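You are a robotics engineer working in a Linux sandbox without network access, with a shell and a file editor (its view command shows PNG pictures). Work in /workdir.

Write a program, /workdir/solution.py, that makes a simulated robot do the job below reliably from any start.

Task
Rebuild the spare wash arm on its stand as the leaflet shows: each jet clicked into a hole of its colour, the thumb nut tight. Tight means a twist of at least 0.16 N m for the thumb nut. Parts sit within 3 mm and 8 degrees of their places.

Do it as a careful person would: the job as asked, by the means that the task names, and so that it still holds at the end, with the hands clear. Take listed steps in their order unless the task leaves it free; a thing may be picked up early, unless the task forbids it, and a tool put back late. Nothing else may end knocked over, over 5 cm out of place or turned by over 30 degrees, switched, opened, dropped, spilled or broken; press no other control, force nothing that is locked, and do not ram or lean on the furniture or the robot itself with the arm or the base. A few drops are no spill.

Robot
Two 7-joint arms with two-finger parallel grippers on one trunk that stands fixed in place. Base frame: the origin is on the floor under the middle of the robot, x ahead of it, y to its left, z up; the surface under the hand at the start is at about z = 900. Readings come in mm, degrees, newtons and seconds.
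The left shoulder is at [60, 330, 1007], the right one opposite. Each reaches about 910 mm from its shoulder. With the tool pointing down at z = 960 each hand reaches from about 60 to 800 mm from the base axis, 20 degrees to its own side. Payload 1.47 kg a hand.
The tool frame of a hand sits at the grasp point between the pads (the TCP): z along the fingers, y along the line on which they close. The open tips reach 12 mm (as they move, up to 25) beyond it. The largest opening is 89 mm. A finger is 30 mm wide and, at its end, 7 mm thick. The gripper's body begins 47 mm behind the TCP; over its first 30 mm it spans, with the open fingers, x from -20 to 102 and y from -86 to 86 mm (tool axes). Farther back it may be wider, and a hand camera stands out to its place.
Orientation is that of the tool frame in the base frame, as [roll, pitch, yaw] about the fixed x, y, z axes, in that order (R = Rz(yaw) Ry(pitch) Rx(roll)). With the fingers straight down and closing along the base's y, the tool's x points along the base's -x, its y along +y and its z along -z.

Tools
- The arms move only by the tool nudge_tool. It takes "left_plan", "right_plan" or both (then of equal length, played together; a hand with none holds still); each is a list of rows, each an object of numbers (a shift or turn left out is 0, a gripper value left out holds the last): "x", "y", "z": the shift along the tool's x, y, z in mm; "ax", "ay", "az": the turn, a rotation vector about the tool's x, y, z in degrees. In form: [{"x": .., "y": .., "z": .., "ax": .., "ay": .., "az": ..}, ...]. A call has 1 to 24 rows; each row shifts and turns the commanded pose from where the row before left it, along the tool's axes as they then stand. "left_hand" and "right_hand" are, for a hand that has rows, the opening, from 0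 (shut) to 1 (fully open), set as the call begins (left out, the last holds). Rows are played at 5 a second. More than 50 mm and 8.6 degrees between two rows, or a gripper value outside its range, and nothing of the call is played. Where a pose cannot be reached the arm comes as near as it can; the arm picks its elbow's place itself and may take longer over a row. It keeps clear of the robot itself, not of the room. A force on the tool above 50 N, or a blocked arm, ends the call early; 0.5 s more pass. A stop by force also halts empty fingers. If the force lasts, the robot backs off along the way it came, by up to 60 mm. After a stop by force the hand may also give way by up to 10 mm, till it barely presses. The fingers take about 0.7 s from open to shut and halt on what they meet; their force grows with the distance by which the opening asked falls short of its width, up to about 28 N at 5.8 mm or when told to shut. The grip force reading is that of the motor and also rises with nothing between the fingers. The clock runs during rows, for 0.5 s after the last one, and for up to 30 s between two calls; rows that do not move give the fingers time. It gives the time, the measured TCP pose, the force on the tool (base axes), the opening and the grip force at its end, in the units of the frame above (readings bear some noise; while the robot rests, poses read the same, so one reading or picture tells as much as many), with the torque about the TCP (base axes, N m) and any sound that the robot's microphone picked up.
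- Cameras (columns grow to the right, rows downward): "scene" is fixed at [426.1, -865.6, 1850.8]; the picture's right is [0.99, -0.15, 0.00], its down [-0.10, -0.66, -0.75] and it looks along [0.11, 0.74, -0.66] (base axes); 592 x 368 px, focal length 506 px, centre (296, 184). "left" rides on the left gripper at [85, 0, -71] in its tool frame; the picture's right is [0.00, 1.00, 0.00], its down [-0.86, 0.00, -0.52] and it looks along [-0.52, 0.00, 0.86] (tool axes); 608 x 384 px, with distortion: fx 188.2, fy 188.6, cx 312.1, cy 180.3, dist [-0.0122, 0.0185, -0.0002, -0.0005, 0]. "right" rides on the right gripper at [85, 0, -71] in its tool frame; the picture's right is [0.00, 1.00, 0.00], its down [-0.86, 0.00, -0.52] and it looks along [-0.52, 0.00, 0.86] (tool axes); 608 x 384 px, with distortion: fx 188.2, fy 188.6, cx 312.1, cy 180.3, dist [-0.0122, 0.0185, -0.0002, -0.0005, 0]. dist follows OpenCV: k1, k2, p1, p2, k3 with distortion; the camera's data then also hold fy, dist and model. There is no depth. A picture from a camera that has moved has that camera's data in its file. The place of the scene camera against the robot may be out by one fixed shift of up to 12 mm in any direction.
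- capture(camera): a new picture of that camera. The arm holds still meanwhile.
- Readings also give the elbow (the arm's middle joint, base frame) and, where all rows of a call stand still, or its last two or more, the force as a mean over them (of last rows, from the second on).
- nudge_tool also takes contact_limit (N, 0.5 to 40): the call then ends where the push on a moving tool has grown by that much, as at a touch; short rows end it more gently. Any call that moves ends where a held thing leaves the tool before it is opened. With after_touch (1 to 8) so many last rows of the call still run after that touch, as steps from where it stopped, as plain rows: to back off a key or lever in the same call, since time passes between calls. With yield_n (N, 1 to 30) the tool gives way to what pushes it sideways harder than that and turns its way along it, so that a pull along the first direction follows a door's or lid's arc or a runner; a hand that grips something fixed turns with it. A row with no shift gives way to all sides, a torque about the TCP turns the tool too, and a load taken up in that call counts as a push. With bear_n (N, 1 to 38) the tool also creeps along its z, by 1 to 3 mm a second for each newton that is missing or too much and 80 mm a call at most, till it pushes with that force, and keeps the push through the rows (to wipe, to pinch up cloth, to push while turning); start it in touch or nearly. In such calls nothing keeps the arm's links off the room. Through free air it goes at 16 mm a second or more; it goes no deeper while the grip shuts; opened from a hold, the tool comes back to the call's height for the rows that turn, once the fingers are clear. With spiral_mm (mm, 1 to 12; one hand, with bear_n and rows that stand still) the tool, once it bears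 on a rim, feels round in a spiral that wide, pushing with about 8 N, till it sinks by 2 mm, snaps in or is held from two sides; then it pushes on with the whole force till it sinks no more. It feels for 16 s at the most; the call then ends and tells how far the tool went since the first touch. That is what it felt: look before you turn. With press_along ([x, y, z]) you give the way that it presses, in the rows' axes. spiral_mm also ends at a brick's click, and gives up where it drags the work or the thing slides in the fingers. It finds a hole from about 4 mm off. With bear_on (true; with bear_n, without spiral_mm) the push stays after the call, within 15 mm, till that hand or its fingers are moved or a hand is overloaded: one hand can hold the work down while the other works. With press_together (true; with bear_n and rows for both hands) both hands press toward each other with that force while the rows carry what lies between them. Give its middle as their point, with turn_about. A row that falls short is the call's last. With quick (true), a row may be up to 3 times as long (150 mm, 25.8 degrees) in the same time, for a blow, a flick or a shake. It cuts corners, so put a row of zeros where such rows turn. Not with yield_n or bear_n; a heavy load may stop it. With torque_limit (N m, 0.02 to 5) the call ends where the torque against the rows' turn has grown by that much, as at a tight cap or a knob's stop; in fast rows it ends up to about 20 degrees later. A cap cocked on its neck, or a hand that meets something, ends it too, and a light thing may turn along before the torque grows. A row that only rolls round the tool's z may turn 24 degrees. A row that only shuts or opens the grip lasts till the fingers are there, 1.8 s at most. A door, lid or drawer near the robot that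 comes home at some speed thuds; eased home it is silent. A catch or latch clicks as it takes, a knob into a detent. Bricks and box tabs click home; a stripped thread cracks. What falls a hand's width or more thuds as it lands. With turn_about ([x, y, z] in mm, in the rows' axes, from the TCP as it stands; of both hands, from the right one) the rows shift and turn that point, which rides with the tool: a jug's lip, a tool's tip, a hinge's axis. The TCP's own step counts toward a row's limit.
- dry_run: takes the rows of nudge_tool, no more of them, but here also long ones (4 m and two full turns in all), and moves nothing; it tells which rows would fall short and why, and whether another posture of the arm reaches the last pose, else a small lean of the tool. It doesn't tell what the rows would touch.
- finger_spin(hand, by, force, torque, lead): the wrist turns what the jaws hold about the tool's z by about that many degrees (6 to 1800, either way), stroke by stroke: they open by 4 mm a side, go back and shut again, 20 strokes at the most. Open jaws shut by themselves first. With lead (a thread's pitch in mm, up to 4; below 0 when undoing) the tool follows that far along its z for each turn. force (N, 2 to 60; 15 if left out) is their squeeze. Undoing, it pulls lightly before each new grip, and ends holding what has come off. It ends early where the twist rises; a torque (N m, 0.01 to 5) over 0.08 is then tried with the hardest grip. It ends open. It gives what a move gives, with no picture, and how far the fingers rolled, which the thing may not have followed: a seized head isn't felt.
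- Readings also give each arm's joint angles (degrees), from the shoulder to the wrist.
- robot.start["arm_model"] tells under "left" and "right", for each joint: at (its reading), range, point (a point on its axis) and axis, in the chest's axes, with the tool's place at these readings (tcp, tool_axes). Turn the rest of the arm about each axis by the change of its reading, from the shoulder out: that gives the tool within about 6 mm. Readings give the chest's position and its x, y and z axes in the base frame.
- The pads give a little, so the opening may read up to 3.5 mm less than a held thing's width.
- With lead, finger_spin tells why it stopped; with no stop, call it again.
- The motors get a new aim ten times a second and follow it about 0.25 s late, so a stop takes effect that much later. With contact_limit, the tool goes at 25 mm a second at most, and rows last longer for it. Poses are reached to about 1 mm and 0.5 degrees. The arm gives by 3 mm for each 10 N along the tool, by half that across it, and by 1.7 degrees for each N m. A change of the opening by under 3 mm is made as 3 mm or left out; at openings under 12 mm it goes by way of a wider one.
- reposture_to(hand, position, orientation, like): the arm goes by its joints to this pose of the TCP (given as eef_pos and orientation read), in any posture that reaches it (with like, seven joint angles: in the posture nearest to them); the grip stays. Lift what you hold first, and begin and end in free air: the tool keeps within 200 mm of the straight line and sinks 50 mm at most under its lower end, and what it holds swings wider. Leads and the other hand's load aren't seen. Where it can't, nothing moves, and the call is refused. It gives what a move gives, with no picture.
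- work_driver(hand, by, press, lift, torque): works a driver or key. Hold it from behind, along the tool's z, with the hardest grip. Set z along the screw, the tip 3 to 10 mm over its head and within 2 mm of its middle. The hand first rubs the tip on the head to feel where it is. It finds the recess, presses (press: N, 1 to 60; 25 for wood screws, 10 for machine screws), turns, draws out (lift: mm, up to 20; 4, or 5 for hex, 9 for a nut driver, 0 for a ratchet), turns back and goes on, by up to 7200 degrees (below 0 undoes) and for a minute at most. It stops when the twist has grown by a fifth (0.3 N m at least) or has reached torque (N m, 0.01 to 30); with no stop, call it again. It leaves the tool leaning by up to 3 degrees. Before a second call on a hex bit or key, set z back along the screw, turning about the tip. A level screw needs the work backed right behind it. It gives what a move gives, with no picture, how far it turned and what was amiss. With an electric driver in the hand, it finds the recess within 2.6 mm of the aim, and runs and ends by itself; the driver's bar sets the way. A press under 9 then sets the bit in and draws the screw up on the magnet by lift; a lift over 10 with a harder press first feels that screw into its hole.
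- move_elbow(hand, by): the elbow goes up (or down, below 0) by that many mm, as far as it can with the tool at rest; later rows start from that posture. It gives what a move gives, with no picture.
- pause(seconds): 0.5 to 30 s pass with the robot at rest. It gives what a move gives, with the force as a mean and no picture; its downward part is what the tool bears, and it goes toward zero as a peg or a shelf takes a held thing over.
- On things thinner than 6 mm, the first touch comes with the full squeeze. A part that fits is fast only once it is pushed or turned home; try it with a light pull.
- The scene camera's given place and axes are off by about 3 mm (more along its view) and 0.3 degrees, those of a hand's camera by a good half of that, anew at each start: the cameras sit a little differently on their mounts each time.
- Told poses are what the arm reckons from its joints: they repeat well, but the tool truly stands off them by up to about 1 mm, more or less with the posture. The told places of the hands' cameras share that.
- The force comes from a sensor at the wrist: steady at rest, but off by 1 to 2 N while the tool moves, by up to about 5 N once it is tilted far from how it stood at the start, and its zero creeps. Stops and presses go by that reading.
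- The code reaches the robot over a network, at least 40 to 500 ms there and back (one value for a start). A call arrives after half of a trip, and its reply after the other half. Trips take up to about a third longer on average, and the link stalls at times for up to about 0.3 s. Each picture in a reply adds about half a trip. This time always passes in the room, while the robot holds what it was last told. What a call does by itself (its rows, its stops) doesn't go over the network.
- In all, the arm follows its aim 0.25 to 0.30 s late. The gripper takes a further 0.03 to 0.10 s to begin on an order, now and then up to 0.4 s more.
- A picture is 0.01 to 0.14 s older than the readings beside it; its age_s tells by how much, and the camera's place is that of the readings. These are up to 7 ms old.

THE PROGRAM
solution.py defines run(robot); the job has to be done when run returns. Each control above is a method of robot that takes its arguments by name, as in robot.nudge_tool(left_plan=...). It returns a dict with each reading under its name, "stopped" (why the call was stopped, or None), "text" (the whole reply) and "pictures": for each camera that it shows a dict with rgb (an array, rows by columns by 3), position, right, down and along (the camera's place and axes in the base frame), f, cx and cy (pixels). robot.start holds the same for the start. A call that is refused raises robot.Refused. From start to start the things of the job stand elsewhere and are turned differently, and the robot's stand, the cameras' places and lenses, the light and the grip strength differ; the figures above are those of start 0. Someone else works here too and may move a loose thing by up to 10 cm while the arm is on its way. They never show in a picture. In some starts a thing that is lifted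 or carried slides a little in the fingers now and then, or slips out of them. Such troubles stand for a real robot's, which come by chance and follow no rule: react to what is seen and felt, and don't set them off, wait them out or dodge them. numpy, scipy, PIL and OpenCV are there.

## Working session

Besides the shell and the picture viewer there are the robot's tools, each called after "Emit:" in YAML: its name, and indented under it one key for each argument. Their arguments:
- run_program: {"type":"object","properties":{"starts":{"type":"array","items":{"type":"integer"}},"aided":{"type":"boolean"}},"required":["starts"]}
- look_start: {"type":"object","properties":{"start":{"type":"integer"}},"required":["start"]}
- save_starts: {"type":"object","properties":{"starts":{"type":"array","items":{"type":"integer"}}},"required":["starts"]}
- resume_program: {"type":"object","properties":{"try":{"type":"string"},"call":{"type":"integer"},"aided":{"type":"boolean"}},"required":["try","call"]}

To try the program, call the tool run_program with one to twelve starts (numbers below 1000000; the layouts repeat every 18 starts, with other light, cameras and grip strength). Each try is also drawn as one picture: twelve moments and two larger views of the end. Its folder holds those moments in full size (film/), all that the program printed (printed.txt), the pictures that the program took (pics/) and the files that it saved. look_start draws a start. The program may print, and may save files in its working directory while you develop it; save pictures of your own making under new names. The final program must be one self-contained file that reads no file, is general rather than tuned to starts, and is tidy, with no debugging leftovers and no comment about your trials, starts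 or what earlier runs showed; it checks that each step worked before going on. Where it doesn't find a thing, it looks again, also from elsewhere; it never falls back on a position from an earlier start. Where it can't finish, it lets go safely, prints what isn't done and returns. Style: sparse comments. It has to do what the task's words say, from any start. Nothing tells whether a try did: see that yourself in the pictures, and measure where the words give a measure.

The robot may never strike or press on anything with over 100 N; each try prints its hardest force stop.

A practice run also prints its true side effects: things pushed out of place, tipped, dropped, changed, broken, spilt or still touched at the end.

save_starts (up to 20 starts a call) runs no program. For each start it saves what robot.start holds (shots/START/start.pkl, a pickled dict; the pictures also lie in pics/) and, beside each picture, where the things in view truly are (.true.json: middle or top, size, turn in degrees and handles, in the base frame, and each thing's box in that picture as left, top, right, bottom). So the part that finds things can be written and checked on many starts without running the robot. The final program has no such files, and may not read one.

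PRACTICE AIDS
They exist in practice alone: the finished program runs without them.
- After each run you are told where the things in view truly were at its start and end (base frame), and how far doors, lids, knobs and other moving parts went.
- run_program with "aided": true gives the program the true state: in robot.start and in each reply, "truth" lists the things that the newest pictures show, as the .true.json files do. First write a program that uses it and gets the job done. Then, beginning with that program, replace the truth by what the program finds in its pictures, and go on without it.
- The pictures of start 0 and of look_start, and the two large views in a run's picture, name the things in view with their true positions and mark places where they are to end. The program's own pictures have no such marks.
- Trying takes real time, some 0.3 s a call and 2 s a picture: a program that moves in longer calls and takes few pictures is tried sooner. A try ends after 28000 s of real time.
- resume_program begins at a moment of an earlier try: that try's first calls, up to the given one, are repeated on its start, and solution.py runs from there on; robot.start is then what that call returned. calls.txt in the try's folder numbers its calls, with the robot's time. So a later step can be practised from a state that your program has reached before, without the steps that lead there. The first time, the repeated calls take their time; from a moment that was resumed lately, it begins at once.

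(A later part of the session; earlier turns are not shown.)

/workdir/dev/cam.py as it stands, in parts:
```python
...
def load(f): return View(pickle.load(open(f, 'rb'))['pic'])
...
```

View /workdir/v/s255_bush.png

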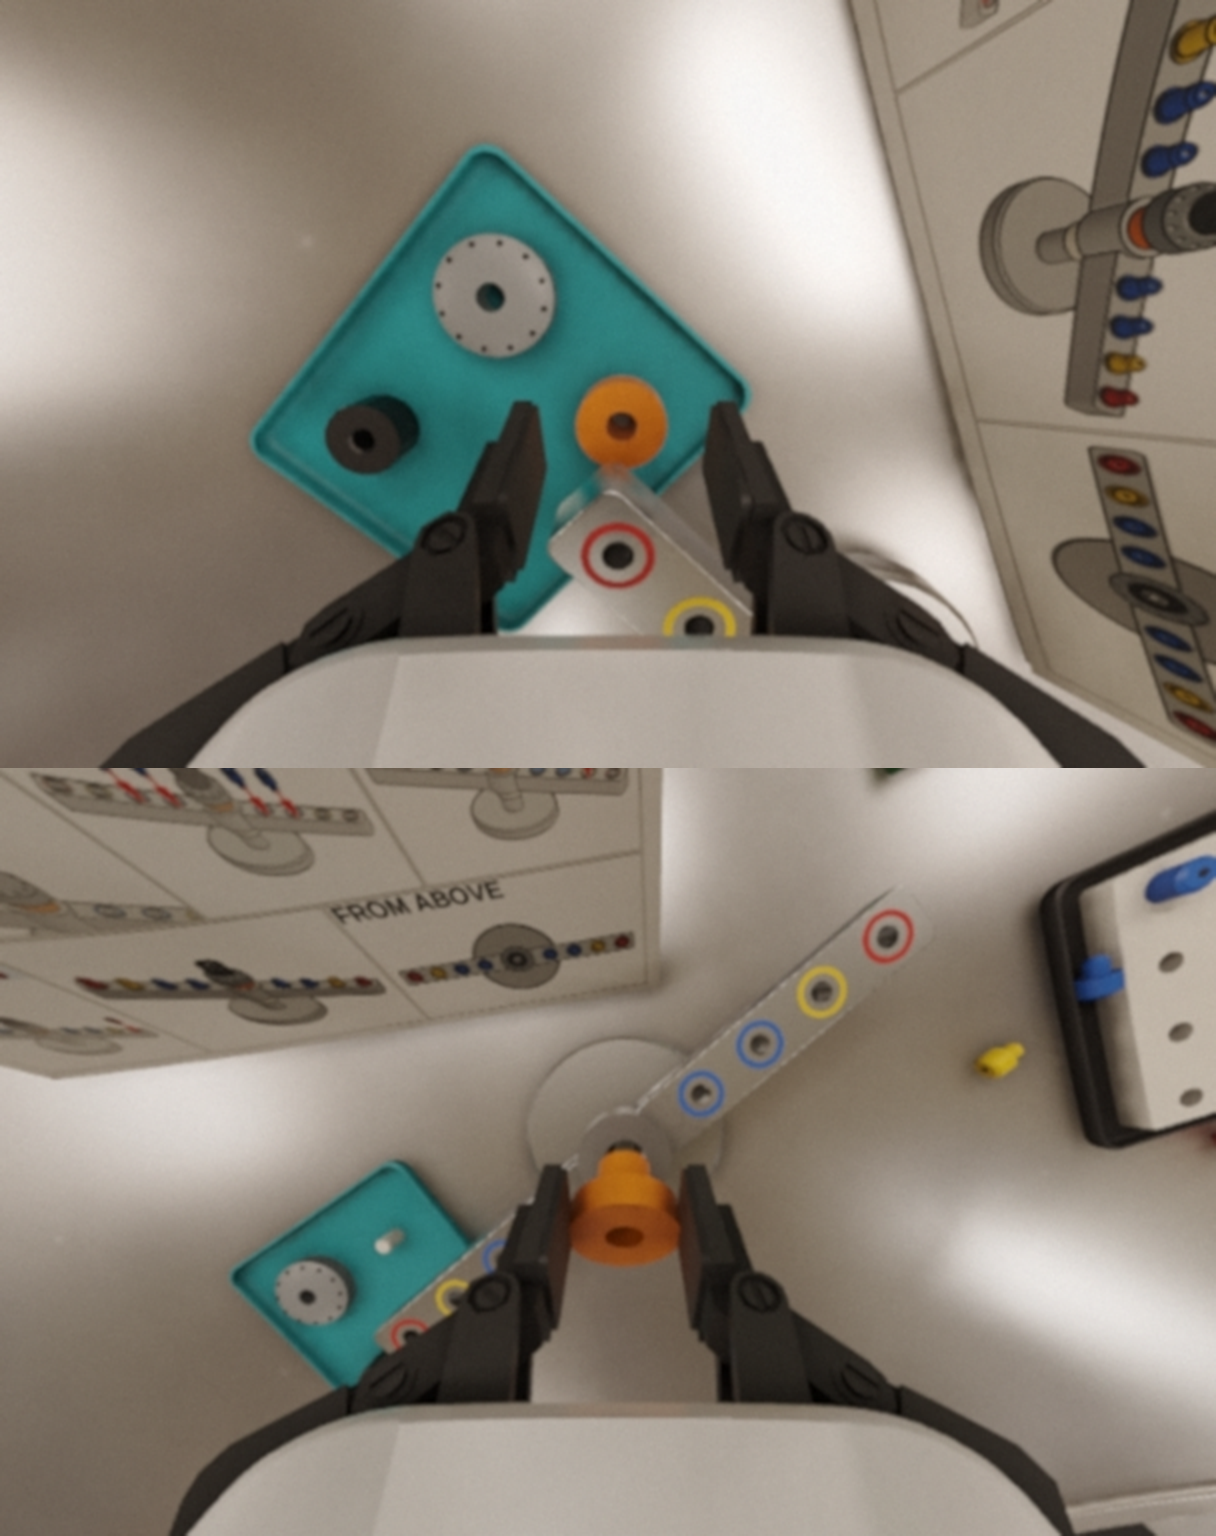

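```bash
cd /workdir; cat src/b_vis.py src/c_vis.py
```

```text
class View:
    """A hand camera's picture; fix is that camera's live mount correction."""

    def __init__(self, picture, tcp, axes, opening, fix):
        u, _, vt = np.linalg.svd(np.array([picture['right'], picture['down'], picture['along']], float).T)
        self.told = np.array(picture['position'], float), u @ vt
        self.fix, self.tcp, self.axes = fix, tcp, axes
        self.focal = np.array([picture['f'], picture.get('fy', picture['f'])], float)
        self.centre = np.array([picture['cx'], picture['cy']], float)
        self.dist = np.array(picture.get('dist', np.zeros(5)), float)
        rgb = np.asarray(picture['rgb'], np.float32)
        self.free = self.free_of_gripper(rgb.shape[:2], opening)
        self.rgb = self.balanced(rgb)
        self.tints = {}

    def free_of_gripper(self, shape, opening):
        mask = np.ones(shape, np.uint8)
        tip, steps = reach(opening), outline(opening)
        solids = [[(x, y, z) for x in (-22, 24) for y in (-70, 70) for z in (-42, -52)]]
        for side, pair in product((-1, 1), zip(steps, steps[1:])):
            solids.append([(x, side * y, tip - back) for back, half in pair
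                           for x in (-15, 15) for y in (opening / 2, half)])
        for solid in solids:
            corners = self.project(self.tcp + np.array(solid) @ self.axes.T)
            cv2.fillConvexPoly(mask, cv2.convexHull(corners.astype(np.int32)), 0)
        return cv2.erode(mask, np.ones((9, 9), np.uint8)).astype(np.float32)

    def balanced(self, rgb):
        pixels = rgb[::3, ::3][self.free[::3, ::3] > 0]
        high, low = pixels.max(1), pixels.min(1)
        grey = pixels[(high < 245) & (high > 60) & (low > .6 * high)]
        if len(grey) < 200:
            return rgb
        gain = 1 / np.median(grey / grey.mean(1, keepdims=True), axis=0)
        return np.minimum(rgb * gain, 255 * gain.min()).astype(np.float32)

    def pose(self, fix=None):
        fix = self.fix if fix is None else fix
        position, axes = self.told
        return position + axes @ fix[:3], axes @ turn(fix[3:])

    @property
    def eye(self):
        return self.pose()[0]

    def project(self, points, fix=None):
        position, axes = self.pose(fix)
        q = (np.asarray(points, float) - position) @ axes
        depth = np.maximum(q[..., 2], 1e-2)
        x, y = np.clip(q[..., 0] / depth, -4, 4), np.clip(q[..., 1] / depth, -4, 4)
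        k1, k2, p1, p2, k3 = self.dist
        r = x * x + y * y
        g = 1 + r * (k1 + r * (k2 + r * k3))
        return np.stack([x * g + 2 * p1 * x * y + p2 * (r + 2 * x * x),
                         y * g + 2 * p2 * x * y + p1 * (r + 2 * y * y)], -1) * self.focal + self.centre

    def rays(self, pixels):
        matrix = np.array([[self.focal[0], 0, self.centre[0]], [0, self.focal[1], self.centre[1]], [0, 0, 1]])
        flat = cv2.undistortPoints(np.array(pixels, float).reshape(-1, 1, 2), matrix, self.dist)[:, 0]
        rays = np.c_[flat, np.ones(len(flat))] @ self.pose()[1].T
        return rays / np.linalg.norm(rays, axis=1, keepdims=True)

    def ground(self, pixels, z):
        rays = self.rays(pixels)
        return self.eye + rays * (z - self.eye[2]) / np.minimum(rays[:, 2:], -1e-3)

    def grain(self, point):
        """Size of a pixel at that point."""
        return norm(point - self.eye) / self.focal[0]

    def sample(self, image, points):
        """Values at a 2-d array of points."""
        uv = self.project(points).astype(np.float32)
        return cv2.remap(image, uv[..., 0], uv[..., 1], cv2.INTER_LINEAR)

    def sees(self, point, radius):
        return self.sample(self.free, (point + radius * circle(12))[None]).mean()

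    def tint(self, colour):
        if colour not in self.tints:
            r, g, b = cv2.split(self.rgb)
            self.tints[colour] = np.maximum(0, {
                'blue': lambda: b - np.maximum(r, g),
                'yellow': lambda: np.minimum(r, g) - b - .8 * abs(r - g),
                'red': lambda: r - g - 1.2 * abs(g - b),
                'orange': lambda: np.minimum(r - g, g - b),
                'teal': lambda: (np.minimum(g, b) - r - abs(b - g)) / (g + 20),
                'light': lambda: np.minimum(np.minimum(r, g), b)}[colour]())
        return self.tints[colour]

    def cover(self, colour):
        """How much of each pixel is covered by a thing of that colour."""
        if (colour, 'cover') not in self.tints:
            bright = self.rgb.max(2) + 30
            tint = self.tint(colour) * np.sqrt(200 / bright)
            level = cv2.dilate(cv2.GaussianBlur(tint, (0, 0), .7), np.ones((5, 5), np.uint8))
            strong = np.clip((self.tint(colour) / bright - .06) / .08, 0, 1)
            self.tints[colour, 'cover'] = strong * np.clip(2.3 * tint / np.maximum(level, 45) - .45, 0, 1)
        return self.tints[colour, 'cover']


def circle(count):
    angles = np.arange(count) * 2 * np.pi / count
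    return np.stack([np.cos(angles), np.sin(angles), 0 * angles], 1)


class Sheet:
    """A level grid of cells on which pictures are compared with shapes."""

    def __init__(self, centre, half, cell):
        self.cell = cell
        counts = np.ceil(np.broadcast_to(half, 2) / cell).astype(int)
        self.x, self.y = np.meshgrid(*[c + cell * np.arange(-n, n + 1) for c, n in zip(centre, counts)],
                                     indexing='ij')

    def points(self, z):
        return np.stack([self.x, self.y, np.full(self.x.shape, z)], -1)

    def distance(self, point):
        return np.hypot(self.x - point[0], self.y - point[1])

    def kernel(self, half):
        k = Sheet((0, 0), half, self.cell)
        return k.x, k.y, np.hypot(k.x, k.y)

    def mean(self, image, inner, outer):
        r = self.kernel(outer + self.cell)[2]
        band = np.clip(np.minimum(r - inner, outer - r) / self.cell + .5, 0, 1)
        return cv2.filter2D(image, -1, band / band.sum())

    def rim(self, view, z, radius, sharp=0., hidden=True):
        """How well edges at height z follow a circle round each cell."""
        points = self.points(z)
        image = view.sample(view.rgb, points)
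        grain = max(self.cell, view.grain(points[len(points) // 2, points.shape[1] // 2]) * .7)
        image = cv2.GaussianBlur(image, (0, 0), .5 * grain / self.cell)
        gx, gy = (cv2.Sobel(image, -1, *d) * grain / self.cell / 8 for d in ((0, 1), (1, 0)))
        power = (gx * gx + gy * gy).mean(2) + 3
        weight = (power / 100) ** sharp / power
        if hidden:
            weight *= view.sample(view.free, points) > .99
        x, y, r = self.kernel(radius + 2 * grain)
        band = np.exp(-((r - radius) / (.7 * grain)) ** 2)
        band /= band.sum() * np.maximum(r, 1e-6) ** 2
        return (cv2.filter2D((gx * gx - gy * gy).mean(2) * weight, -1, band * (x * x - y * y))
                + cv2.filter2D((gx * gy).mean(2) * weight, -1, band * 4 * x * y))

    def peak(self, score):
        i, j = np.unravel_index(np.argmax(score), score.shape)
        point = np.array([self.x[i, j], self.y[i, j]])
        for k, line in enumerate((score[max(i - 1, 0):i + 2, j], score[i, max(j - 1, 0):j + 2])):
            if len(line) == 3 and line[0] + line[2] < 2 * line[1]:
                point[k] += self.cell * (line[0] - line[2]) / (2 * (line[0] + line[2] - 2 * line[1]))
        return point, float(score[i, j])


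def workspace(cell):
    return Sheet((540, 90), (310, 540), cell)


def colour_ring(view, point, colour, play):
    """Centre of the coloured ring round a hole near the point, or None."""
    grain = view.grain(point)
    if grain > 2.2 or view.sees(point, 13) < .95:
        return None
    sheet = Sheet(point, play + 16, .4)
    image = view.sample(view.tint(colour), sheet.points(point[2]))
    ring = np.exp(-((sheet.kernel(15)[2] - 10.8) / np.hypot(1.3, grain)) ** 2).astype(np.float32)
    match = np.pad(cv2.matchTemplate(image, ring, cv2.TM_CCOEFF_NORMED), len(ring) // 2)
    centre, score = sheet.peak(match)
    if score > .6 and image.max() > 12 and apart(centre, point) < play:
        return at(centre, point[2])


def find_bar(views, z, filled=()):
    """Centre and direction of the wash arm from its pattern of coloured rings and jets."""
    sheet = workspace(1.5)
    maps = {}
    for colour, taken in {(colour, offset in filled) for offset, colour in HOLES.items()}:
        best = 0
        for view in views:
            image = np.sqrt(view.sample(view.tint(colour) * view.free, sheet.points(z + HEAD * taken)))
            around = sheet.mean(image, 15, 19)
            if taken:
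                mark = .35 * (sheet.mean(image, -9, 10) - around)
            else:
                mark = sheet.mean(image, 9, 12.5) - np.maximum(sheet.mean(image, -9, 6), around)
            best = np.maximum(best, np.clip(mark, 0, 3))
        maps[colour, taken] = cv2.blur(cv2.dilate(best, np.ones((3, 3), np.uint8)), (3, 3))
    found = []
    for angle in np.arange(0, 180, 1.5):
        total = 0
        for offset, colour in HOLES.items():
            dx, dy = heading(angle)[:2] * offset / sheet.cell
            shift = np.array([[1, 0, -dy], [0, 1, -dx]])
            total = total + cv2.warpAffine(maps[colour, offset in filled], shift, sheet.x.shape[::-1])
        found.append((*sheet.peak(total), angle))
    centre, score, angle = max(found, key=lambda f: f[1])
    return (at(centre, z), angle) if score > 10 else None


def bar_marks(views, centre, direction, play, offsets=HOLES):
    marks = []
    for view, offset in product(views, offsets):
        point = colour_ring(view, centre + offset * direction, HOLES[offset], play)
        if point is not None:
            marks.append((view, offset, view.project(point)))
    return marks


def mark_errors(marks, centre, direction, fix=None):
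    return np.concatenate([view.project(centre + offset * direction, fix) - pixel for view, offset, pixel in marks])


def refine_bar(views, centre, angle, play=9):
    marks = bar_marks(views, centre, heading(angle), play)
    if len({offset for _, offset, _ in marks}) < 4:
        return None
    fit = least_squares(lambda p: mark_errors(marks, at(p, centre[2]), heading(p[2])), [*centre[:2], angle],
                        loss='cauchy', f_scale=1.)
    return (at(fit.x, centre[2]), fit.x[2]) if np.median(abs(fit.fun)) < 3 else None


def calibrate(views, centre, angle):
    """Mount correction that makes all views of the arm's rings agree, or None."""
    marks = bar_marks(views, centre, heading(angle), 12)
    if len(marks) < 12 or len({view for view, _, _ in marks}) < 3:
        return None
    prior = np.array([.1, .1, .1, .8, .8, .8])

    def errors(p):
        return np.r_[mark_errors(marks, at(p[6:], centre[2]), heading(p[8]), p[:6]), prior * p[:6]]

    fit = least_squares(errors, [*views[0].fix, *centre[:2], angle], loss='soft_l1', f_scale=.4)
    return fit.x[:6] if np.percentile(abs(fit.fun), 75) < .8 else None


def find_stand(views, table, sheet, odds):
    total = sum(np.maximum(sheet.rim(view, table + BASE_TOP, BASE_RADIUS), 0) ** 2 for view in views)
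    centre, score = sheet.peak(total * odds)
    return at(centre, table) if score > .1 else None


def centre_stand(view, guess):
    """The base's chamfer is a thin dark circle when seen from straight above."""
    spokes, radii = circle(120), np.arange(BASE_RADIUS - 9, BASE_RADIUS + 9, .2)
    origin = guess + BASE_TOP * UP
    points = origin + spokes[:, None] * radii[:, None]
    profile = cv2.blur(view.sample(view.tint('light'), points), (1, 3))
    width = view.grain(origin) / .2
    dark = cv2.GaussianBlur(profile, (0, 1), 1.6 * width) - cv2.GaussianBlur(profile, (0, 1), .5 * width)
    good = (dark.max(1) > 1.5) & (view.sample(view.free, points).min(1) > .99)
    if good.sum() < 50:
        return None
    edge = points[good, dark.argmax(1)[good], :2]

    def errors(p):
        return np.linalg.norm(edge - p[:2], axis=1) - p[2]

    fit = least_squares(errors, [*guess[:2], BASE_RADIUS], loss='soft_l1')
    fit = least_squares(errors, fit.x, loss='cauchy', f_scale=.4)
    if (abs(fit.fun) < .8).sum() >= 45 and abs(fit.x[2] - BASE_RADIUS) < 2.5:
        return at(fit.x, guess[2])


class Box:
    """A level rectangle."""

    def __init__(self, centre, angle, half):
        self.centre, self.angle, self.half = np.array(centre[:2], float), angle, np.array(half, float)
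        self.axes = np.array([heading(angle)[:2], heading(angle + 90)[:2]])

    def outside(self, points):
        """Signed level distance from its edge."""
        d = abs((points[..., :2] - self.centre) @ self.axes.T) - self.half
        return np.linalg.norm(np.maximum(d, 0), axis=-1) + np.minimum(d.max(-1), 0)

    def point(self, local, z):
        flat = self.centre + np.asarray(local, float) @ self.axes
        return np.concatenate([flat, np.full(flat.shape[:-1] + (1,), z)], -1)


def part_colour(view, sheet, part, z):
    """How well the colour round each cell suits the part's top, from 0 to 1."""
    image = view.sample(view.rgb, sheet.points(z))
    mean = sheet.mean(image, part.bore + 3, part.radius - 3)
    r, g, b = cv2.split(mean)
    high = mean.max(2) + 1
    if part is BUSH:
        return np.clip(np.minimum(r - g, g - b) / high / .08 - .3, 0, 1)
    shade = high / np.median(view.tint('light')[view.free > 0])
    grey = np.clip((.4 - (high - mean.min(2)) / (high + 30)) / .15, 0, 1)
    if part is NUT:
        return grey * np.clip((.8 - shade) / .15, 0, 1)
    return grey * np.clip((shade - (.7 if part is RING else .4)) / .15, 0, 1)


def part_match(view, sheet, part, top, sharp=0., hidden=True):
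    outer = sheet.rim(view, top - (4 if part is ROSE else 0), part.radius, sharp, hidden)
    bore = sheet.rim(view, top, part.bore, sharp, hidden)
    return np.sqrt(np.maximum(outer, 0) * np.maximum(bore, 0))


def find_part(views, part, table, sheet, allowed):
    top = table + 2 + part.height
    total = sum((part_match(view, sheet, part, top) * part_colour(view, sheet, part, top)) ** 2 for view in views)
    centre, score = sheet.peak(total * allowed)
    return centre if score > .15 else None


def centre_part(view, part, top, play, hidden=True):
    """Centre of the part's top face near that point, or None."""
    sheet = Sheet(top, play + part.radius + 4, .4)
    near = sheet.distance(top) < play
    good = part_match(view, sheet, part, top[2], 0, hidden) * part_colour(view, sheet, part, top[2]) * near
    rough, score = sheet.peak(good)
    if score < .35:
        return None
    sharp = part_match(view, sheet, part, top[2], .3, hidden)
    return at(sheet.peak(sharp * (sheet.distance(rough) < 2.5))[0], top[2])


def held_part(view, part, top):
    """Top of a part in the fingers; its size in the picture tells whether it has slid up or down."""
    level = centre_part(view, part, top, 4, hidden=False)
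    if level is not None and apart(level, top) < 1.2:
        return level
    found = []
    for rise in np.arange(-10., 4):
        sheet = Sheet(top, part.radius + 10, .4)
        shift = sheet.points(top[2]) - top
        likely = 1 - .1 * (shift @ view.axes[:, 1]) ** 2 - .01 * sheet.distance(top) ** 2 - .001 * rise ** 2
        centre, score = sheet.peak(part_match(view, sheet, part, top[2] + rise, .3, False) * np.maximum(likely, 0))
        found.append((score, at(centre, top[2] + rise)))
    score, centre = max(found, key=lambda f: f[0])
    return centre if score > .25 else None


def find_parts_tray(views, table):
    """The teal tray, from the view that shows it most nearly from above."""
    sheet, found = workspace(1.5), []
    points = sheet.points(table + TRAY_RIM - 1)
    for view in views:
        teal = view.sample((view.tint('teal') > .15).astype(np.float32), points) > .5
        teal = cv2.morphologyEx(teal.astype(np.uint8), cv2.MORPH_OPEN, np.ones((3, 3), np.uint8))
        shapes = cv2.findContours(teal, cv2.RETR_EXTERNAL, cv2.CHAIN_APPROX_NONE)[0]
        if shapes:
            cells = max(shapes, key=cv2.contourArea)[:, 0]
            centre, size, angle = cv2.minAreaRect(points[cells[:, 1], cells[:, 0], :2].astype(np.float32))
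            if 160 < min(size) and max(size) < 210:
                found.append((apart(view.eye, centre), Box(centre, angle + 90 * (size[1] > size[0]), PARTS_TRAY_HALF)))
    return min(found, key=lambda f: f[0])[1] if found else None


def find_jet_tray(views, table):
    """The white block of the jet tray, known by the black groove round it."""
    sheet, top, found = Sheet((560, -170), (320, 400), 3.), table + BLOCK_TOP, []
    x, y, _ = sheet.kernel(120)
    images = [view.sample(np.log((view.tint('light') + 25) / 120) * view.free, sheet.points(top)) for view in views]
    for angle in range(0, 180, 4):
        d = Box((0, 0), angle, BLOCK_HALF).outside(np.stack([x, y], -1))
        inner, groove = (d > -14) & (d < -2), (d > 2) & (d < 12)
        for view, image in zip(views, images):
            score = cv2.filter2D(image, -1, inner / inner.sum() - groove / groove.sum())
            centre, best = sheet.peak(score * (sheet.distance(view.eye) < 190))
            found.append((best - apart(centre, view.eye) / 500, centre, angle, view))
    score, centre, angle, view = max(found, key=lambda f: f[0])
    if score < .4:
        return None
    run = np.linspace(-.85, .85, 30)
    edge = np.array([(s, t) for t in run for s in (-1, 1)] + [(t, s) for t in run for s in (-1, 1)])
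    normal = np.trunc(edge)
    facing = (Box(centre, angle, BLOCK_HALF).point(edge * BLOCK_HALF, top) - view.eye)[:, :2]
    keep = (facing * (normal @ Box(centre, angle, BLOCK_HALF).axes)).sum(1) > -8

    def contrast(p, gap):
        box = Box(p, p[2], BLOCK_HALF)
        points = np.array([box.point(edge * BLOCK_HALF + s * gap * normal, top)[keep] for s in (-1, 1)])
        inner, outer = view.sample(view.tint('light'), points)
        return -np.mean((inner - outer) * view.sample(view.free, points).min(0))

    pose = np.array([*centre, angle])
    for gap in (5, 1.5):
        simplex = pose + np.vstack([np.zeros(3), np.eye(3) * gap / 2])
        pose = minimize(contrast, pose, (gap,), 'Nelder-Mead', options={'initial_simplex': simplex, 'xatol': .03}).x
    return Box(pose, pose[2], BLOCK_HALF)


class Blob:
    """The pixels round one jet in one view."""
    SLANT = np.radians(np.arange(-90, 91, 15)).astype(np.float32)

    def __init__(self, view, colour, point, radius=25):
        grain = view.grain(point)
        step = max(1, round(1 / grain))
        n = int(radius / grain / step)
        u, v = np.meshgrid(*[np.arange(-n, n + 1)] * 2)
        pixels = np.c_[u.ravel(), v.ravel()][(u * u + v * v).ravel() <= n * n] * step + np.rint(view.project(point))
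        pixels = np.clip(pixels, 0, np.array(view.free.shape[::-1]) - 1).astype(int)
        self.where = pixels[:, 1], pixels[:, 0]
        self.eye, self.rays, self.soft = view.eye, view.rays(pixels), 1.6 * grain
        self.cover = view.cover(colour)[self.where]
        others = sum(view.cover(c)[self.where] for c in COLOURS if c != colour)
        self.weight = 1. * (others < .2)

    def ignore(self, hidden):
        self.weight = self.weight * ~hidden
        return self

    def level(self, z):
        return self.eye + self.rays * (z - self.eye[2]) / np.minimum(self.rays[:, 2:], -1e-3)

    def draw(self, head, axis, bodies, swell=0.):
        """The share of each pixel that a jet in that pose would cover."""
        offset = self.eye - head
        along = self.rays @ axis
        slope = np.sqrt(np.maximum(1 - along ** 2, 1e-8))
        depth = self.rays @ offset
        forward = (offset @ axis - depth * along) / slope
        aside = np.sqrt(np.maximum(offset @ offset - depth ** 2 - forward ** 2, 0))
        sin, cos = np.sin(self.SLANT)[:, None], np.cos(self.SLANT)[:, None]
        lift = sin * slope.astype(np.float32)
        across = np.sqrt(np.maximum(1 - lift * lift, 0))
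        place = cos * aside.astype(np.float32) + sin * forward.astype(np.float32)
        gap = np.min([(place - np.max([s * lift + r * across for s, r in body], 0)).max(0) for body in bodies], 0)
        top = offset + HEAD * axis
        nozzle = top - self.rays * (top @ axis / np.maximum(along, .05))[:, None]
        nozzle = (1.8 - np.linalg.norm(nozzle, axis=1)) * np.maximum(along, .05)
        gap = np.where(along > .3, np.maximum(gap, nozzle), gap)
        return .5 - .5 * np.tanh(2 * gap / self.soft - swell)


def overlap(blobs, head, axis, bodies=JET_BODIES, swell=0.):
    both = either = 1e-6
    for blob in blobs:
        drawn = blob.draw(head, axis, bodies, swell)
        both += blob.weight @ np.minimum(drawn, blob.cover)
        either += blob.weight @ np.maximum(drawn, blob.cover)
    return both / either if either > 20 else 0.


def fit_jet(blobs, pose, start, prior=0., bodies=JET_BODIES):
    """Fit the parameters of pose(p) -> (head, axis) to the outlines; gives overlap, head and axis."""
    start = np.array([*start, 0], float)
    prior = np.r_[np.broadcast_to(prior, len(start) - 1), 1.5]

    def errors(step):
        drawn = [blob.draw(*pose((start + step)[:-1]), bodies, step[-1]) for blob in blobs]
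        return np.concatenate([(d - blob.cover) * blob.weight for d, blob in zip(drawn, blobs)] + [prior * step])

    def slopes(step):
        here = errors(step)
        return np.array([(errors(step + .05 * e) - here) / .05 for e in np.eye(len(step))]).T

    step = least_squares(errors, 0 * start, slopes, max_nfev=25, xtol=1e-3, ftol=1e-3).x
    head, axis = pose((start + step)[:-1])
    return overlap(blobs, head, axis, bodies, step[-1]), head, axis


def upright_jet(blobs, head):
    return fit_jet(blobs, lambda p: (at(p, head[2]), -UP), head[:2], bodies=JET_BODIES[:1])


def free_jet(blobs, head, axis):
    across = np.linalg.svd(axis[None])[2][1:]
    return fit_jet(blobs, lambda p: (p[:3], unit(axis + p[3:] @ across / 8)), [*head, 0, 0], .1)


def loose_jet(blobs, guess, table):
    """Full pose of a jet that lies somewhere near the guess."""
    normal, moment = .01 * np.eye(3), .01 * guess
    for blob in blobs:
        ray = unit((blob.cover * blob.weight + 1e-6) @ blob.rays)
        across = np.eye(3) - np.outer(ray, ray)
        normal, moment = normal + across, moment + across @ blob.eye
    middle = np.linalg.solve(normal, moment)
    axes = [UP, -UP] + [unit(heading(a) + rise * UP) for a in range(0, 360, 24) for rise in (-1, 0, 1)]
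    axes.sort(key=lambda axis: -overlap(blobs, middle - 2.5 * axis, axis))
    score, head, axis = max((free_jet(blobs, middle - 2.5 * axis, axis) for axis in axes[:4]), key=lambda f: f[0])
    flat = next(a for a in axes if a[2] == 0)
    lying = fit_jet(blobs, lambda p: (at(p, table + 9), heading(7 * p[2])),
                    [*(middle - 2.5 * flat)[:2], azimuth(flat) / 7])
    if lying[0] > score - .025 and head[2] < table + 12.5:
        return lying
    foot = min(s * axis[2] - r * np.hypot(*axis[:2]) for body in JET_BODIES for s, r in body)
    return score, at(head, max(head[2], table - foot)), axis


def jet_spots(views, colour, z):
    """Places where patches of that colour are about as big as a jet."""
    spots = []
    for view in views:
        mask = (view.cover(colour) * view.free > .5).astype(np.uint8)
        _, _, stats, centres = cv2.connectedComponentsWithStats(mask)
        for area, centre in zip(stats[1:, cv2.CC_STAT_AREA], centres[1:]):
            point = view.ground(centre, z)[0]
            if apart(point, view.eye) < 260 and 130 < area * ((view.eye[2] - z) / view.focal[0]) ** 2 < 900:
                spots.append((apart(point, view.eye), point))
    merged = []
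    for _, point in sorted(spots, key=lambda s: s[0]):
        if all(apart(point, other) > 17 for other in merged):
            merged.append(point)
    return merged


def fit_mounted_bar(view, centre, angle, filled, hidden=None):
    """Turn and rock of the mounted arm from its rings and jets; gives the match, centre and direction."""
    mask = view.free.copy()
    if hidden is not None:
        cv2.circle(mask, np.rint(view.project(hidden)).astype(int).tolist(), int(17 / view.grain(hidden)), 0, -1)
    images = {c: cv2.GaussianBlur(view.cover(c) * mask, (0, 0), 1.2) for c in COLOURS}
    spokes = circle(12)
    empty = np.r_[10.8 * spokes, 4 * spokes, 17 * spokes]
    taken = np.r_[6.5 * spokes + 12 * UP, 14 * spokes + 14 * UP, 14 * spokes + 2 * UP]
    weights = np.repeat([1., -.5, -.5], 12) / 12

    def directions(p):
        turned, rock = np.radians(p[:, 0]), np.radians(p[:, 1])
        return np.stack([np.cos(turned) * np.cos(rock), np.sin(turned) * np.cos(rock), np.sin(rock)], 1)

    def match(p):
        total = -.004 * p[:, 1] ** 2 - .01 * (p[:, 2:] ** 2).sum(1)
        middles = centre + np.c_[p[:, 2:], 0 * total]
        for offset, colour in HOLES.items():
            points = (middles + offset * directions(p))[:, None] + (taken if offset in filled else empty)
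            total = total + view.sample(images[colour], points) @ weights
        return total

    grid = np.array(list(product(angle + np.arange(-12, 12, .5), np.arange(-4., 5), [0], [0])))
    best = grid[match(grid).argmax()]
    for size in (1., .7, .5, .3, .15):
        grid = best + size * np.array(list(product((-.4, 0, .4), (-.8, 0, .8), (-1, 0, 1), (-1, 0, 1))))
        best = grid[match(grid).argmax()]
    return match(best[None])[0], centre + [*best[2:], 0], directions(best[None])[0]
```

```bash
cd /workdir; cat src/d_arm.py; sed -n 262,330p src/e_job.py
```

```text
class Chain:
    """The arm's kinematics, used to foresee which paths it can follow."""

    def __init__(self, start, side):
        model = start['arm_model'][side]
        chest, origin = np.array(start['chest axes'], float).T, np.array(start['chest position'], float)
        self.zero, self.limits = np.array(model['at'], float), np.array(model['range'], float)
        self.points = np.array(model['point']) @ chest.T + origin
        self.axes = np.array([unit(chest @ axis) for axis in model['axis']])
        self.tcp = chest @ model['tcp'] + origin
        self.tool = Rotation.from_matrix(chest @ np.array(model['tool_axes']).T).as_matrix()
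        self.shoulder = self.points[0]

    def forward(self, joints):
        rotation, shift, points, axes = np.eye(3), np.zeros(3), [], []
        for point, axis, angle in zip(self.points, self.axes, joints - self.zero):
            points.append(rotation @ point + shift)
            axes.append(rotation @ axis)
            rotation = rotation @ turn(axis * angle)
            shift = points[-1] - rotation @ point
        return rotation @ self.tcp + shift, rotation @ self.tool, np.array(points), np.array(axes)

    def in_reach(self, point, axes):
        flange = point - 247 * axes[:, 2] - self.shoulder
        along = flange @ axes[:, 2]
        return 190 < np.hypot(np.sqrt(max(flange @ flange - along ** 2, 0)) - 76, along) < 634

    def solve(self, joints, point, axes):
        for _ in range(10):
            tcp, rotation, points, hinges = self.forward(joints)
            error = np.r_[point - tcp, 200 * cv2.Rodrigues(axes @ rotation.T)[0][:, 0]]
            if abs(error).max() < .7:
                return joints, points
            jacobian = np.vstack([np.cross(hinges, tcp - points).T, 200 * hinges.T])
            step = jacobian.T @ np.linalg.solve(jacobian @ jacobian.T + 25 * np.eye(6), error)
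            joints = joints + np.degrees(step) * min(1, .3 / abs(step).max())
        return None, None

    def follow(self, joints, poses, table):
        """Joint angles at the end of these poses, or None where the arm would be strained, whipped or low."""
        margin = min(5, self.margin(joints) - 1)
        twists = np.maximum([50, 115], abs(joints[[2, 4]]) + 8)
        for pose in poses:
            before, (joints, points) = joints, self.solve(joints, *pose)
            if (joints is None or self.margin(joints) < margin or (abs(joints[[2, 4]]) > twists).any()
                    or abs(joints - before)[:6].max() > 20 or norm(points[4] - self.shoulder) > 641
                    or points[3, 2] < table + 150 or points[4, 2] < table + 115):
                return None
        return joints

    def margin(self, joints):
        return min((joints - self.limits[:, 0]).min(), (self.limits[:, 1] - joints).min())


def between(start, goal, stride=45., long_way=False):
    """Poses along a straight line, short enough for one row each."""
    change = start[1].T @ goal[1]
    swing = np.cross(UP, change[:, 2])
    swing = unit(swing) * np.degrees(np.arctan2(norm(swing), change[2, 2]))
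    roll = azimuth((turn(-swing) @ change)[:, 0])
    if long_way:
        roll -= np.copysign(360, roll)
    count = int(max(1, np.ceil(norm(goal[0] - start[0]) / stride), np.ceil(np.hypot(norm(swing), roll) / 8)))
    return [(start[0] + (goal[0] - start[0]) * f, start[1] @ turn(swing * f) @ turn(UP * roll * f))
            for f in np.linspace(0, 1, count + 1)]


def rows_of(poses):
    return [dict(zip(('x', 'y', 'z', 'ax', 'ay', 'az'), map(float, [*a.T @ (q - p), *turn_of(a.T @ b)])))
            for (p, a), (q, b) in zip(poses, poses[1:])]


def gripper_balls(opening):
    """The gripper as rows of x, y, z and radius in the tool frame."""
    tip, half = reach(opening), opening / 2
    balls = [(x, side * y, tip - back, 0) for side in (-1, 1) for x in (-15, -7.5, 0, 7.5, 15)
             for y in (half, half + 7.5) for back in (0, 8)]
    balls += [(x, side * (half + 4), tip - back, 6) for side in (-1, 1) for x in (-10, 0, 10) for back in (17, 26, 35)]
    balls += [(x, side * (half + out), tip - back, 12) for side in (-1, 1) for x in (-8, 8)
              for back, out in ((46, 5), (58, 16), (72, 31))]
    balls += [(x, y * (half + 28), -62, 17) for x in (-5, 15) for y in np.linspace(-1, 1, 7)]
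    balls += [(x, y, -70, 22) for x in (40, 62, 84) for y in (-18, 0, 18)]
    balls += [(0, y, -110, 45) for y in (-35, 0, 35)] + [(55, 0, -105, 42)]
    balls += [(0, 0, z, 58) for z in (-150, -195, -240)]
    return np.array(balls, float)


class Link:
    """Calls the robot and keeps its latest readings."""

    def __init__(self, robot):
        self.robot, self.last, self.snaps = robot, dict(robot.start), 0

    def call(self, name, **arguments):
        reply = getattr(self.robot, name)(**arguments)
        self.last.update(reply)
        for line in reply['text'].splitlines():
            if line.startswith('heard'):
                self.snaps += line.count('snap')
        trace(self, name, arguments, reply)  #D
        return reply


class Hand:
    def __init__(self, link, side):
        self.link, self.side, self.out = link, side, 1 if side == 'left' else -1
        self.chain = Chain(link.robot.start, side)
        self.fix, self.table = np.zeros(6), TABLE
        self.load, self.origin = np.zeros((0, 4)), None
        self.rest = np.array([340., 470 * self.out, 1150]), tool(25 * self.out, 10)
        self.ready = np.array([430., 220 * self.out, 1120]), tool(-15 * self.out, 15)

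    def read(self, name):
        return np.array(self.link.last[f'{self.side}_{name}'], float)

    @property
    def point(self):
        return self.read('eef_pos')

    @property
    def axes(self):
        return Rotation.from_euler('xyz', self.read('orientation'), degrees=True).as_matrix()

    @property
    def pose(self):
        return self.point, self.axes

    @property
    def opening(self):
        return float(self.read('opening'))

    def bearing(self, point):
        return azimuth(point - self.chain.shoulder)

    def play(self, rows, opening=None, **options):
        """Play rows; gives the reason for a stop, or None."""
        if opening is not None:
            options[f'{self.side}_hand'] = float(np.clip(opening / 89, 0, 1))
        for first in range(0, len(rows), 24):
            stop = self.link.call('nudge_tool', **{f'{self.side}_plan': rows[first:first + 24]}, **options)['stopped']
            if stop:
                return stop

    def move(self, point, axes=None, stride=45., long_way=False, **options):
        goal = point, self.axes if axes is None else axes
        return self.play(rows_of(between(self.pose, goal, stride, long_way)), **options)

    def settle(self, point, axes=None, within=.4, **options):
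        """Repeat a short move until the joints' slack is taken up."""
        axes = self.axes if axes is None else axes
        for _ in range(6):
            if norm((self.point - point) * [1, 1, .6]) < within and norm(turn_of(self.axes.T @ axes)) < 1:
                return None
            stop = self.move(point, axes, 20, **options)
            if stop:
                return stop

    def feel(self, point, axes=None, force=4, stride=5):
        """Move gently; tells whether something was touched on the way."""
        return bool(self.move(point, axes, stride, contact_limit=force))

    def rise(self, z):
        """Straight up to that height, also out of a press."""
        goal, axes = at(self.point, z), self.axes
        for _ in range(5):
            if self.point[2] > z - 2:
                break
            self.move(goal, axes, 12 if z - self.point[2] < 45 else 25)

    def grip(self, opening):
        self.play([{}] * (4 if abs(self.opening - opening) > 25 else 3), opening)
        if opening:
            self.load = np.zeros((0, 4))

    def carry(self, points, radius):
        points = (np.array(points) - self.point) @ self.axes
        self.load, self.origin = np.c_[points, np.full(len(points), radius)], self.pose

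    def force(self):
        self.link.call('pause', seconds=.5)
        return self.read('mean force')

    def look(self):
        self.link.call('pause', seconds=.5)
        picture = self.link.call('capture', camera=self.side)['pictures'][self.side]
        keep(self, picture)  #D
        return View(picture, *self.pose, self.opening, self.fix)


class Jet:
    def __init__(self, colour, head, axis, racked=False):
        self.colour, self.head, self.axis, self.racked = colour, head, axis, racked


class Scene:
    """What is known to stand on the table, and paths round it."""

    def __init__(self, table):
        self.table = table
        self.stand = self.bar = self.block = self.parts_tray = None
        self.parts, self.mounted, self.jets, self.filled = {}, [], [], set()

    @property
    def bar_top(self):
        return self.table + BAR_TOP + (ARM.seat if ARM in self.mounted else 0)

    def hole(self, offset):
        return self.bar.point((offset, 0), self.bar_top)

    def floor(self, point):
        """Height of what lies under a loose thing."""
        if self.block is not None and self.block.outside(point) < 0:
            return self.table + BLOCK_TOP
        if self.parts_tray is not None and self.parts_tray.outside(point) < 0:
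            return self.table + TRAY_FLOOR
        return self.table + (BASE_TOP if apart(point, self.stand) < BASE_RADIUS else 0)

    def solids(self, but=None):
        """Upright prisms as (box, rounding, top)."""
        def post(point, radius, top):
            return Box(point, 0, (0, 0)), radius, top

        def rim(box, half):
            return [(Box(box.point(side * np.eye(2)[k] * (half[k] - 2), 0), box.angle + 90 * k, (0, half[1 - k] - 2)),
                     2, self.table + TRAY_RIM) for side in (-1, 1) for k in (0, 1)]

        table, solids = self.table, []
        if self.stand is not None:
            solids += [post(self.stand, 70, table + BASE_TOP), post(self.stand, 16, table + RING.seat),
                       post(self.stand, 9, table + SPINDLE_TOP)]
            solids += [post(self.stand, part.radius, table + part.seat + part.height) for part in self.mounted]
        if self.bar is not None and but is not ARM:
            solids += [(self.bar, 0, self.bar_top), post(self.bar.centre, ARM.radius, self.bar_top + 4)]
            solids += [post(self.hole(offset), 9, self.bar_top + 15) for offset in self.filled]
        if self.block is not None:
            solids += [(self.block, 0, table + BLOCK_TOP)] + rim(self.block, JET_TRAY_HALF)
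        if self.parts_tray is not None:
            solids += [(self.parts_tray, 0, table + TRAY_FLOOR)] + rim(self.parts_tray, PARTS_TRAY_HALF)
        solids += [post(top, part.radius, top[2]) for part, top in self.parts.items() if part is not but]
        for jet in self.jets:
            if jet is not but:
                for offset, radius in ((-2, 9), (2, 9), (14, 5)):
                    point = jet.head + offset * jet.axis
                    solids.append(post(point, radius, point[2] + (4.5 if jet.racked else radius)))
        return solids

    def room(self, points, but=None):
        """Level distance to the nearest thing."""
        return np.min([box.outside(points) - rounding for box, rounding, _ in self.solids(but)], 0)

    def clearance(self, poses, balls, but=None, slack=0.):
        """Least gap for each pose; slack widens all things sideways."""
        points = np.array([point + balls[:, :3] @ axes.T for point, axes in poses])
        gaps, radii = points[..., 2] - self.table, balls[:, 3]
        middles, bottoms = points.mean(0), points[..., 2].min(0) - radii
        spreads = np.linalg.norm(points - middles, axis=2).max(0) + radii
        for box, rounding, top in self.solids(but):
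            near = (bottoms < top + 15) & (box.outside(middles) - spreads < rounding + slack + 15)
            if near.any():
                side, above = box.outside(points[:, near]) - rounding - slack, points[:, near, 2] - top
                gap = np.hypot(np.maximum(side, 0), np.maximum(above, 0)) + np.minimum(np.maximum(side, above), 0)
                gaps[:, near] = np.minimum(gaps[:, near], gap)
        return np.minimum((gaps - radii).min(1), 15)

    def overreach(self, pose):
        """How far the camera goes past the stand, toward the leaflet that leans behind it."""
        camera = pose[0] + pose[1] @ [102, 0, -62]
        return max(0., camera[0] - self.stand[0] - 90 - .6 * (camera[2] - self.table))

    def path(self, hand, state, stops, balls, but=None):
        """Legs through these poses and the state at the end, or None."""
        (pose, joints), legs = state, []
        ends = self.clearance([pose, stops[-1]], balls, but)
        for index, stop in enumerate(stops):
            need = min(12, ends[0] - 1 if index == 0 else 12, ends[1] - 1 if index == len(stops) - 1 else 12)
            if not hand.chain.in_reach(*stop):
                return None
            for long_way in (False, True):
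                after = hand.chain.follow(joints, between(pose, stop, long_way=long_way)[1:], self.table)
                if after is not None:
                    break
            if after is None or self.clearance(between(pose, stop, 14, long_way), balls, but).min() < need:
                return None
            legs.append((stop, long_way))
            pose, joints = stop, after
        return legs, (pose, joints)

    def route(self, hand, state, goal, balls, but=None):
        """The simplest path that keeps clear: straight, over the top, or by way of the ready pose."""
        def raised(pose, z):
            point = at(pose[0], max(z, pose[0][2]))
            for _ in range(12):
                if hand.chain.in_reach(point, pose[1]):
                    break
                point = point - 10 * heading(hand.bearing(point))
            return point, pose[1]

        start, table = state[0], self.table
        if not hand.chain.in_reach(*goal):
            return None
        low, high = max(start[0][2], goal[0][2], table + 125), table + 205
        for stops in ([], [raised(start, low), raised(goal, low)], [raised(start, high), raised(goal, high)],
                      [raised(start, high), hand.ready, raised(goal, high)]):
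            stops = [s for s in stops if norm(s[0] - start[0]) > 1 and norm(s[0] - goal[0]) > 1]
            found = self.path(hand, state, stops + [goal], balls, but)
            if found:
                return found

                hidden = view.free[blob.where] < 1
                if scene.block is not None and scene.block.outside(point) > 0:
                    hidden |= scene.block.outside(blob.level(scene.table + BLOCK_TOP)) < 0
                blob.ignore(hidden & (blob.cover < .5))
                blob.ignore(scene.bar.outside(blob.level(scene.bar_top)) < (6 if ARM in scene.mounted else 0))
                if blob.weight.mean() > .4:
                    blobs.append(blob)
        return blobs

    def measure_jet(self, views, colour, spot):
        scene = self.scene
        if scene.block is not None and scene.block.outside(spot) < -6:
            head = at(spot, scene.table + BLOCK_TOP + HEAD)
            blobs = self.jet_blobs(views, colour, head)
            score, head, axis = upright_jet(blobs, head) if blobs else (0, head, -UP)
            if score > .72:
                return Jet(colour, head, axis, racked=True)
        blobs = self.jet_blobs(views, colour, at(spot, scene.table + 13))
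        if blobs:
            score, head, axis = loose_jet(blobs, at(spot, scene.table + 13), scene.table)
            if score > .6 and 2 < head[2] - scene.table < 40:
                return Jet(colour, head, axis)

    def list_jets(self, views):
        scene = self.scene
        scene.block = find_jet_tray(views, scene.table) or scene.block
        scene.jets = []
        for colour in COLOURS:
            for spot in jet_spots(views, colour, scene.table + 18):
                jet = self.measure_jet(views, colour, spot)
                if jet and all(norm(jet.head - other.head) > 12 for other in scene.jets):
                    scene.jets.append(jet)
        note('jets', [jet.colour[0] + 'LR'[jet.racked] for jet in scene.jets])  #D

    def bear(self, hands, limit, enough):
        """Push straight down, hands level, until enough() or the force limit; then ease off."""
        rest = np.array([hand.force()[2] for hand in hands])
        start = np.array([hand.point[2] for hand in hands])
        depths, sunk, pushes = np.zeros((3, len(hands)))

        def shift(heights, rows, still):
            return self.link.call('nudge_tool', **{
                f'{hand.side}_plan': [dict(zip('xyz', map(float, hand.axes[2] * dz / rows)))] * rows + [{}] * still
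                for hand, dz in zip(hands, heights)})['stopped']

        while depths.max() < 75 and pushes.max() < limit and not enough():
            steps = np.clip((limit + 2 - pushes.max()) / 3.5, 1.2, 5) + np.clip(sunk.mean() - sunk, -3, 3)
            depths += steps
            if shift(-steps, 2, 2):
                break
            pushes = np.array([hand.read('mean force')[2] for hand in hands]) - rest
            sunk = start - [hand.point[2] for hand in hands]
        note('bear', pushes, depths, sunk, [hand.read('mean force')[:2] for hand in hands])  #D
        lowest = [hand.point for hand in hands]
        shift(depths, int(depths.max() / 5) + 1, 0)
        return lowest, pushes.min()


def holding_pose(part, foot, yaw, lean):
    """Tool pose for holding a round part by its rim, its foot at that point."""
    axes, aside = tool(yaw, lean), -10 * min(1, lean / 20)
    tips = part.height - part.thick + {ARM: 10, NUT: 5}.get(part, 1.5) + (15 + aside) * np.sin(np.radians(lean))
    return foot + tips * UP - axes @ [aside, 0, reach(2 * part.radius)], axes


def turned(pose, centre, angle, drop=0.):
    rotation = turn(angle * UP)
    return centre + rotation @ (pose[0] - centre) - drop * UP, rotation @ pose[1]
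```

```bash
cd /workdir; cat > solution.py <<'EOF'
import numpy as np
def run(robot):
    s = robot.start
    print({k: s[k] for k in ('left_eef_pos','left_orientation','left_opening','left_contact_force','left_ft_torque') if k in s})
    print(s['text'][:300])
    o = robot.capture(camera='left')
    for t in o.get('truth', []):
        if 'bush' in t['name'] or 'wash' in t['name']: print(t)
EOF
python3 - <<'EOF'
import json
for n in ('189','198'):
    print(json.load(open(f'/workdir/runs/037_start255/pics/{n}_left.json')))
EOF
sed -n 1,200p src/f_jets.py | head -0; sed -n '/^def run/,$p' src/f_jets.py; sed -n '/def stand_down/,/^def run/p' src/f_jets.py
```

```text
{'position': [714.1, 301.9, 1084.3], 'right': [0.799, -0.6014, -0.0027], 'down': [-0.5898, -0.7844, 0.1921], 'along': [-0.1176, -0.1519, -0.9814], 'f': 188.2, 'cx': 312.1, 'cy': 180.3, 'fy': 188.6, 'dist': [-0.0122, 0.0185, -0.0002, -0.0005, 0], 'model': 'radial', 'age_s': 0.021}
{'position': [736.4, 35.9, 1178.1], 'right': [-0.3961, -0.9182, -0.0026], 'down': [-0.9013, 0.3882, 0.1921], 'along': [-0.1754, 0.0784, -0.9814], 'f': 188.2, 'cx': 312.1, 'cy': 180.3, 'fy': 188.6, 'dist': [-0.0122, 0.0185, -0.0002, -0.0005, 0], 'model': 'radial', 'age_s': 0.019}
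def run(robot):
    job = Job(robot)
    try:
        job.rebuild()
    except (Trouble, robot.Refused) as trouble:
        print(f'Stopped, as {trouble}. Not done: {", ".join(job.left_to_do())}.')
    for hand in (job.left, job.right):
        try:
            job.stand_down(hand)
        except (Trouble, robot.Refused) as trouble:
            print(f'The {hand.side} hand is not parked: {trouble}.')
    def stand_down(self, hand):
        """Put back what the hand holds, let go and withdraw."""
        scene = self.scene
        on_spindle = apart(hand.point, scene.stand) < 30 and hand.point[2] < scene.table + SPINDLE_TOP + 22
        if len(hand.load) and not on_spindle:
            try:
                self.put_back(hand)
            except Trouble:
                hand.feel(at(hand.point, scene.table + 10))
        if len(hand.load):
            hand.grip(hand.opening + 12)
        if norm(hand.point - hand.rest[0]) > 20:
            hand.rise(scene.table + 170)
            self.park(hand)


def run(robot):
```

Emit:
resume_program:
  try: "037_start255"
  call: 161
  aided: true

```text
start 255: the program ran to its end; ended at 272 s after 1 calls; force stops 0; side effects: wa bush is still touched; picture: runs/038_start255/film.png
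truly, at the start (base frame, mm): spindle stand middle [642.0, -30.0, 959.0], turned -93.0 degrees; bearing ring middle [613.0, 234.0, 910.0], turned -2.0 degrees; spare wash arm middle [484.0, -33.0, 913.0], turned -84.0 degrees; hub bush middle [678.0, 256.0, 920.0], turned -79.0 degrees; rinse rose middle [664.0, 333.0, 911.0], turned -79.0 degrees; thumb nut middle [575.0, 318.0, 913.0], turned -79.0 degrees; spray jet middle [608.0, -348.0, 920.0], turned -90.0 degrees; spray jet middle [660.0, -261.0, 916.0], turned -96.0 degrees; spray jet middle [630.0, -204.0, 909.0], turned -74.0 degrees; spray jet middle [653.0, -348.0, 920.0], turned -90.0 degrees; spray jet middle [698.0, -292.0, 920.0], turned -90.0 degrees; spray jet middle [563.0, -348.0, 920.0], turned -90.0 degrees; spray jet middle [698.0, -348.0, 920.0], turned -90.0 degrees; spray jet middle [509.0, -328.0, 909.0], turned -171.0 degrees; jet tray middle [630.0, -320.0, 910.0], turned -90.0 degrees; hub parts tray middle [627.0, 287.0, 911.0], turned -79.0 degrees
truly, at the end (base frame, mm): spindle stand middle [684.0, 58.0, 959.0], turned -95.0 degrees; spare wash arm middle [684.0, 57.0, 967.0], turned -82.0 degrees; hub bush middle [678.0, 256.0, 956.0], turned -80.0 degrees; rinse rose middle [664.0, 333.0, 911.0], turned -79.0 degrees; thumb nut middle [575.0, 318.0, 913.0], turned -79.0 degrees; spray jet middle [608.0, -348.0, 920.0], turned -90.0 degrees; spray jet middle [660.0, -261.0, 916.0], turned -96.0 degrees; spray jet middle [630.0, -204.0, 909.0], turned -74.0 degrees; spray jet middle [653.0, -348.0, 920.0], turned -90.0 degrees; spray jet middle [563.0, -348.0, 920.0], turned -90.0 degrees; spray jet middle [509.0, -328.0, 909.0], turned -171.0 degrees; hub parts tray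 middle [627.0, 287.0, 911.0], turned -79.0 degrees; wash arm leaflet middle [913.0, 176.0, 1033.0], turned -104.0 degrees; jet tray middle [630.0, -320.0, 910.0], turned -90.0 degrees
truly, parts that move: label drawer slides from 0 (shut) to 240 (open) mm: 0 at the start, 0 to 0 on the way, 0 at the end; scoop drawer slides from 0 (shut) to 240 (open) mm: 0 at the start, 0 to 0 on the way, 0 at the end
{'left_eef_pos': [679.5, 257.4, 988.6], 'left_orientation': [-179.7, -19.9, 53.0], 'left_opening': 36.8, 'left_contact_force': [0.1, 0.0, -0.4], 'left_ft_torque': [-0.03, 0.03, 0.01]}
t: 271.5
left_eef_pos: [679.5, 257.4, 988.6]
left_orientation: [-179.7, -19.9, 53.0]
left_contact_force: [0.1, 0.0, -0.4]
left_ft_torque: [-0.03, 0.03, 0.01]
left_opening: 36.8
left_grasp_force: 27.6
left_joint angles: [19.4, 23.3, -8.4, 86.7, -16.7, 62.9, 71.6]
left_elbow: [217.0, 283.0, 1255.9]
ri
{'name': 'spare wash arm', 'centre': [684.0, 57.0, 967.0], 'size': [390.0, 52.0, 26.0], 'yaw': -82.0, 'tilt': 6, 'foot_top_z': [934.0, 999.0]}
{'name': 'hub bush', 'centre': [678.0, 256.0, 956.0], 'size': [38.0, 38.0, 32.0], 'yaw': -80.0, 'tilt': 0, 'foot_top_z': [940.0, 972.0]}
{'name': 'wash arm leaflet', 'centre': [913.0, 176.0, 1033.0], 'size': [420.0, 193.0, 265.0], 'yaw': -104.0, 'tilt': 0, 'foot_top_z': [900.0, 1165.0]}
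```

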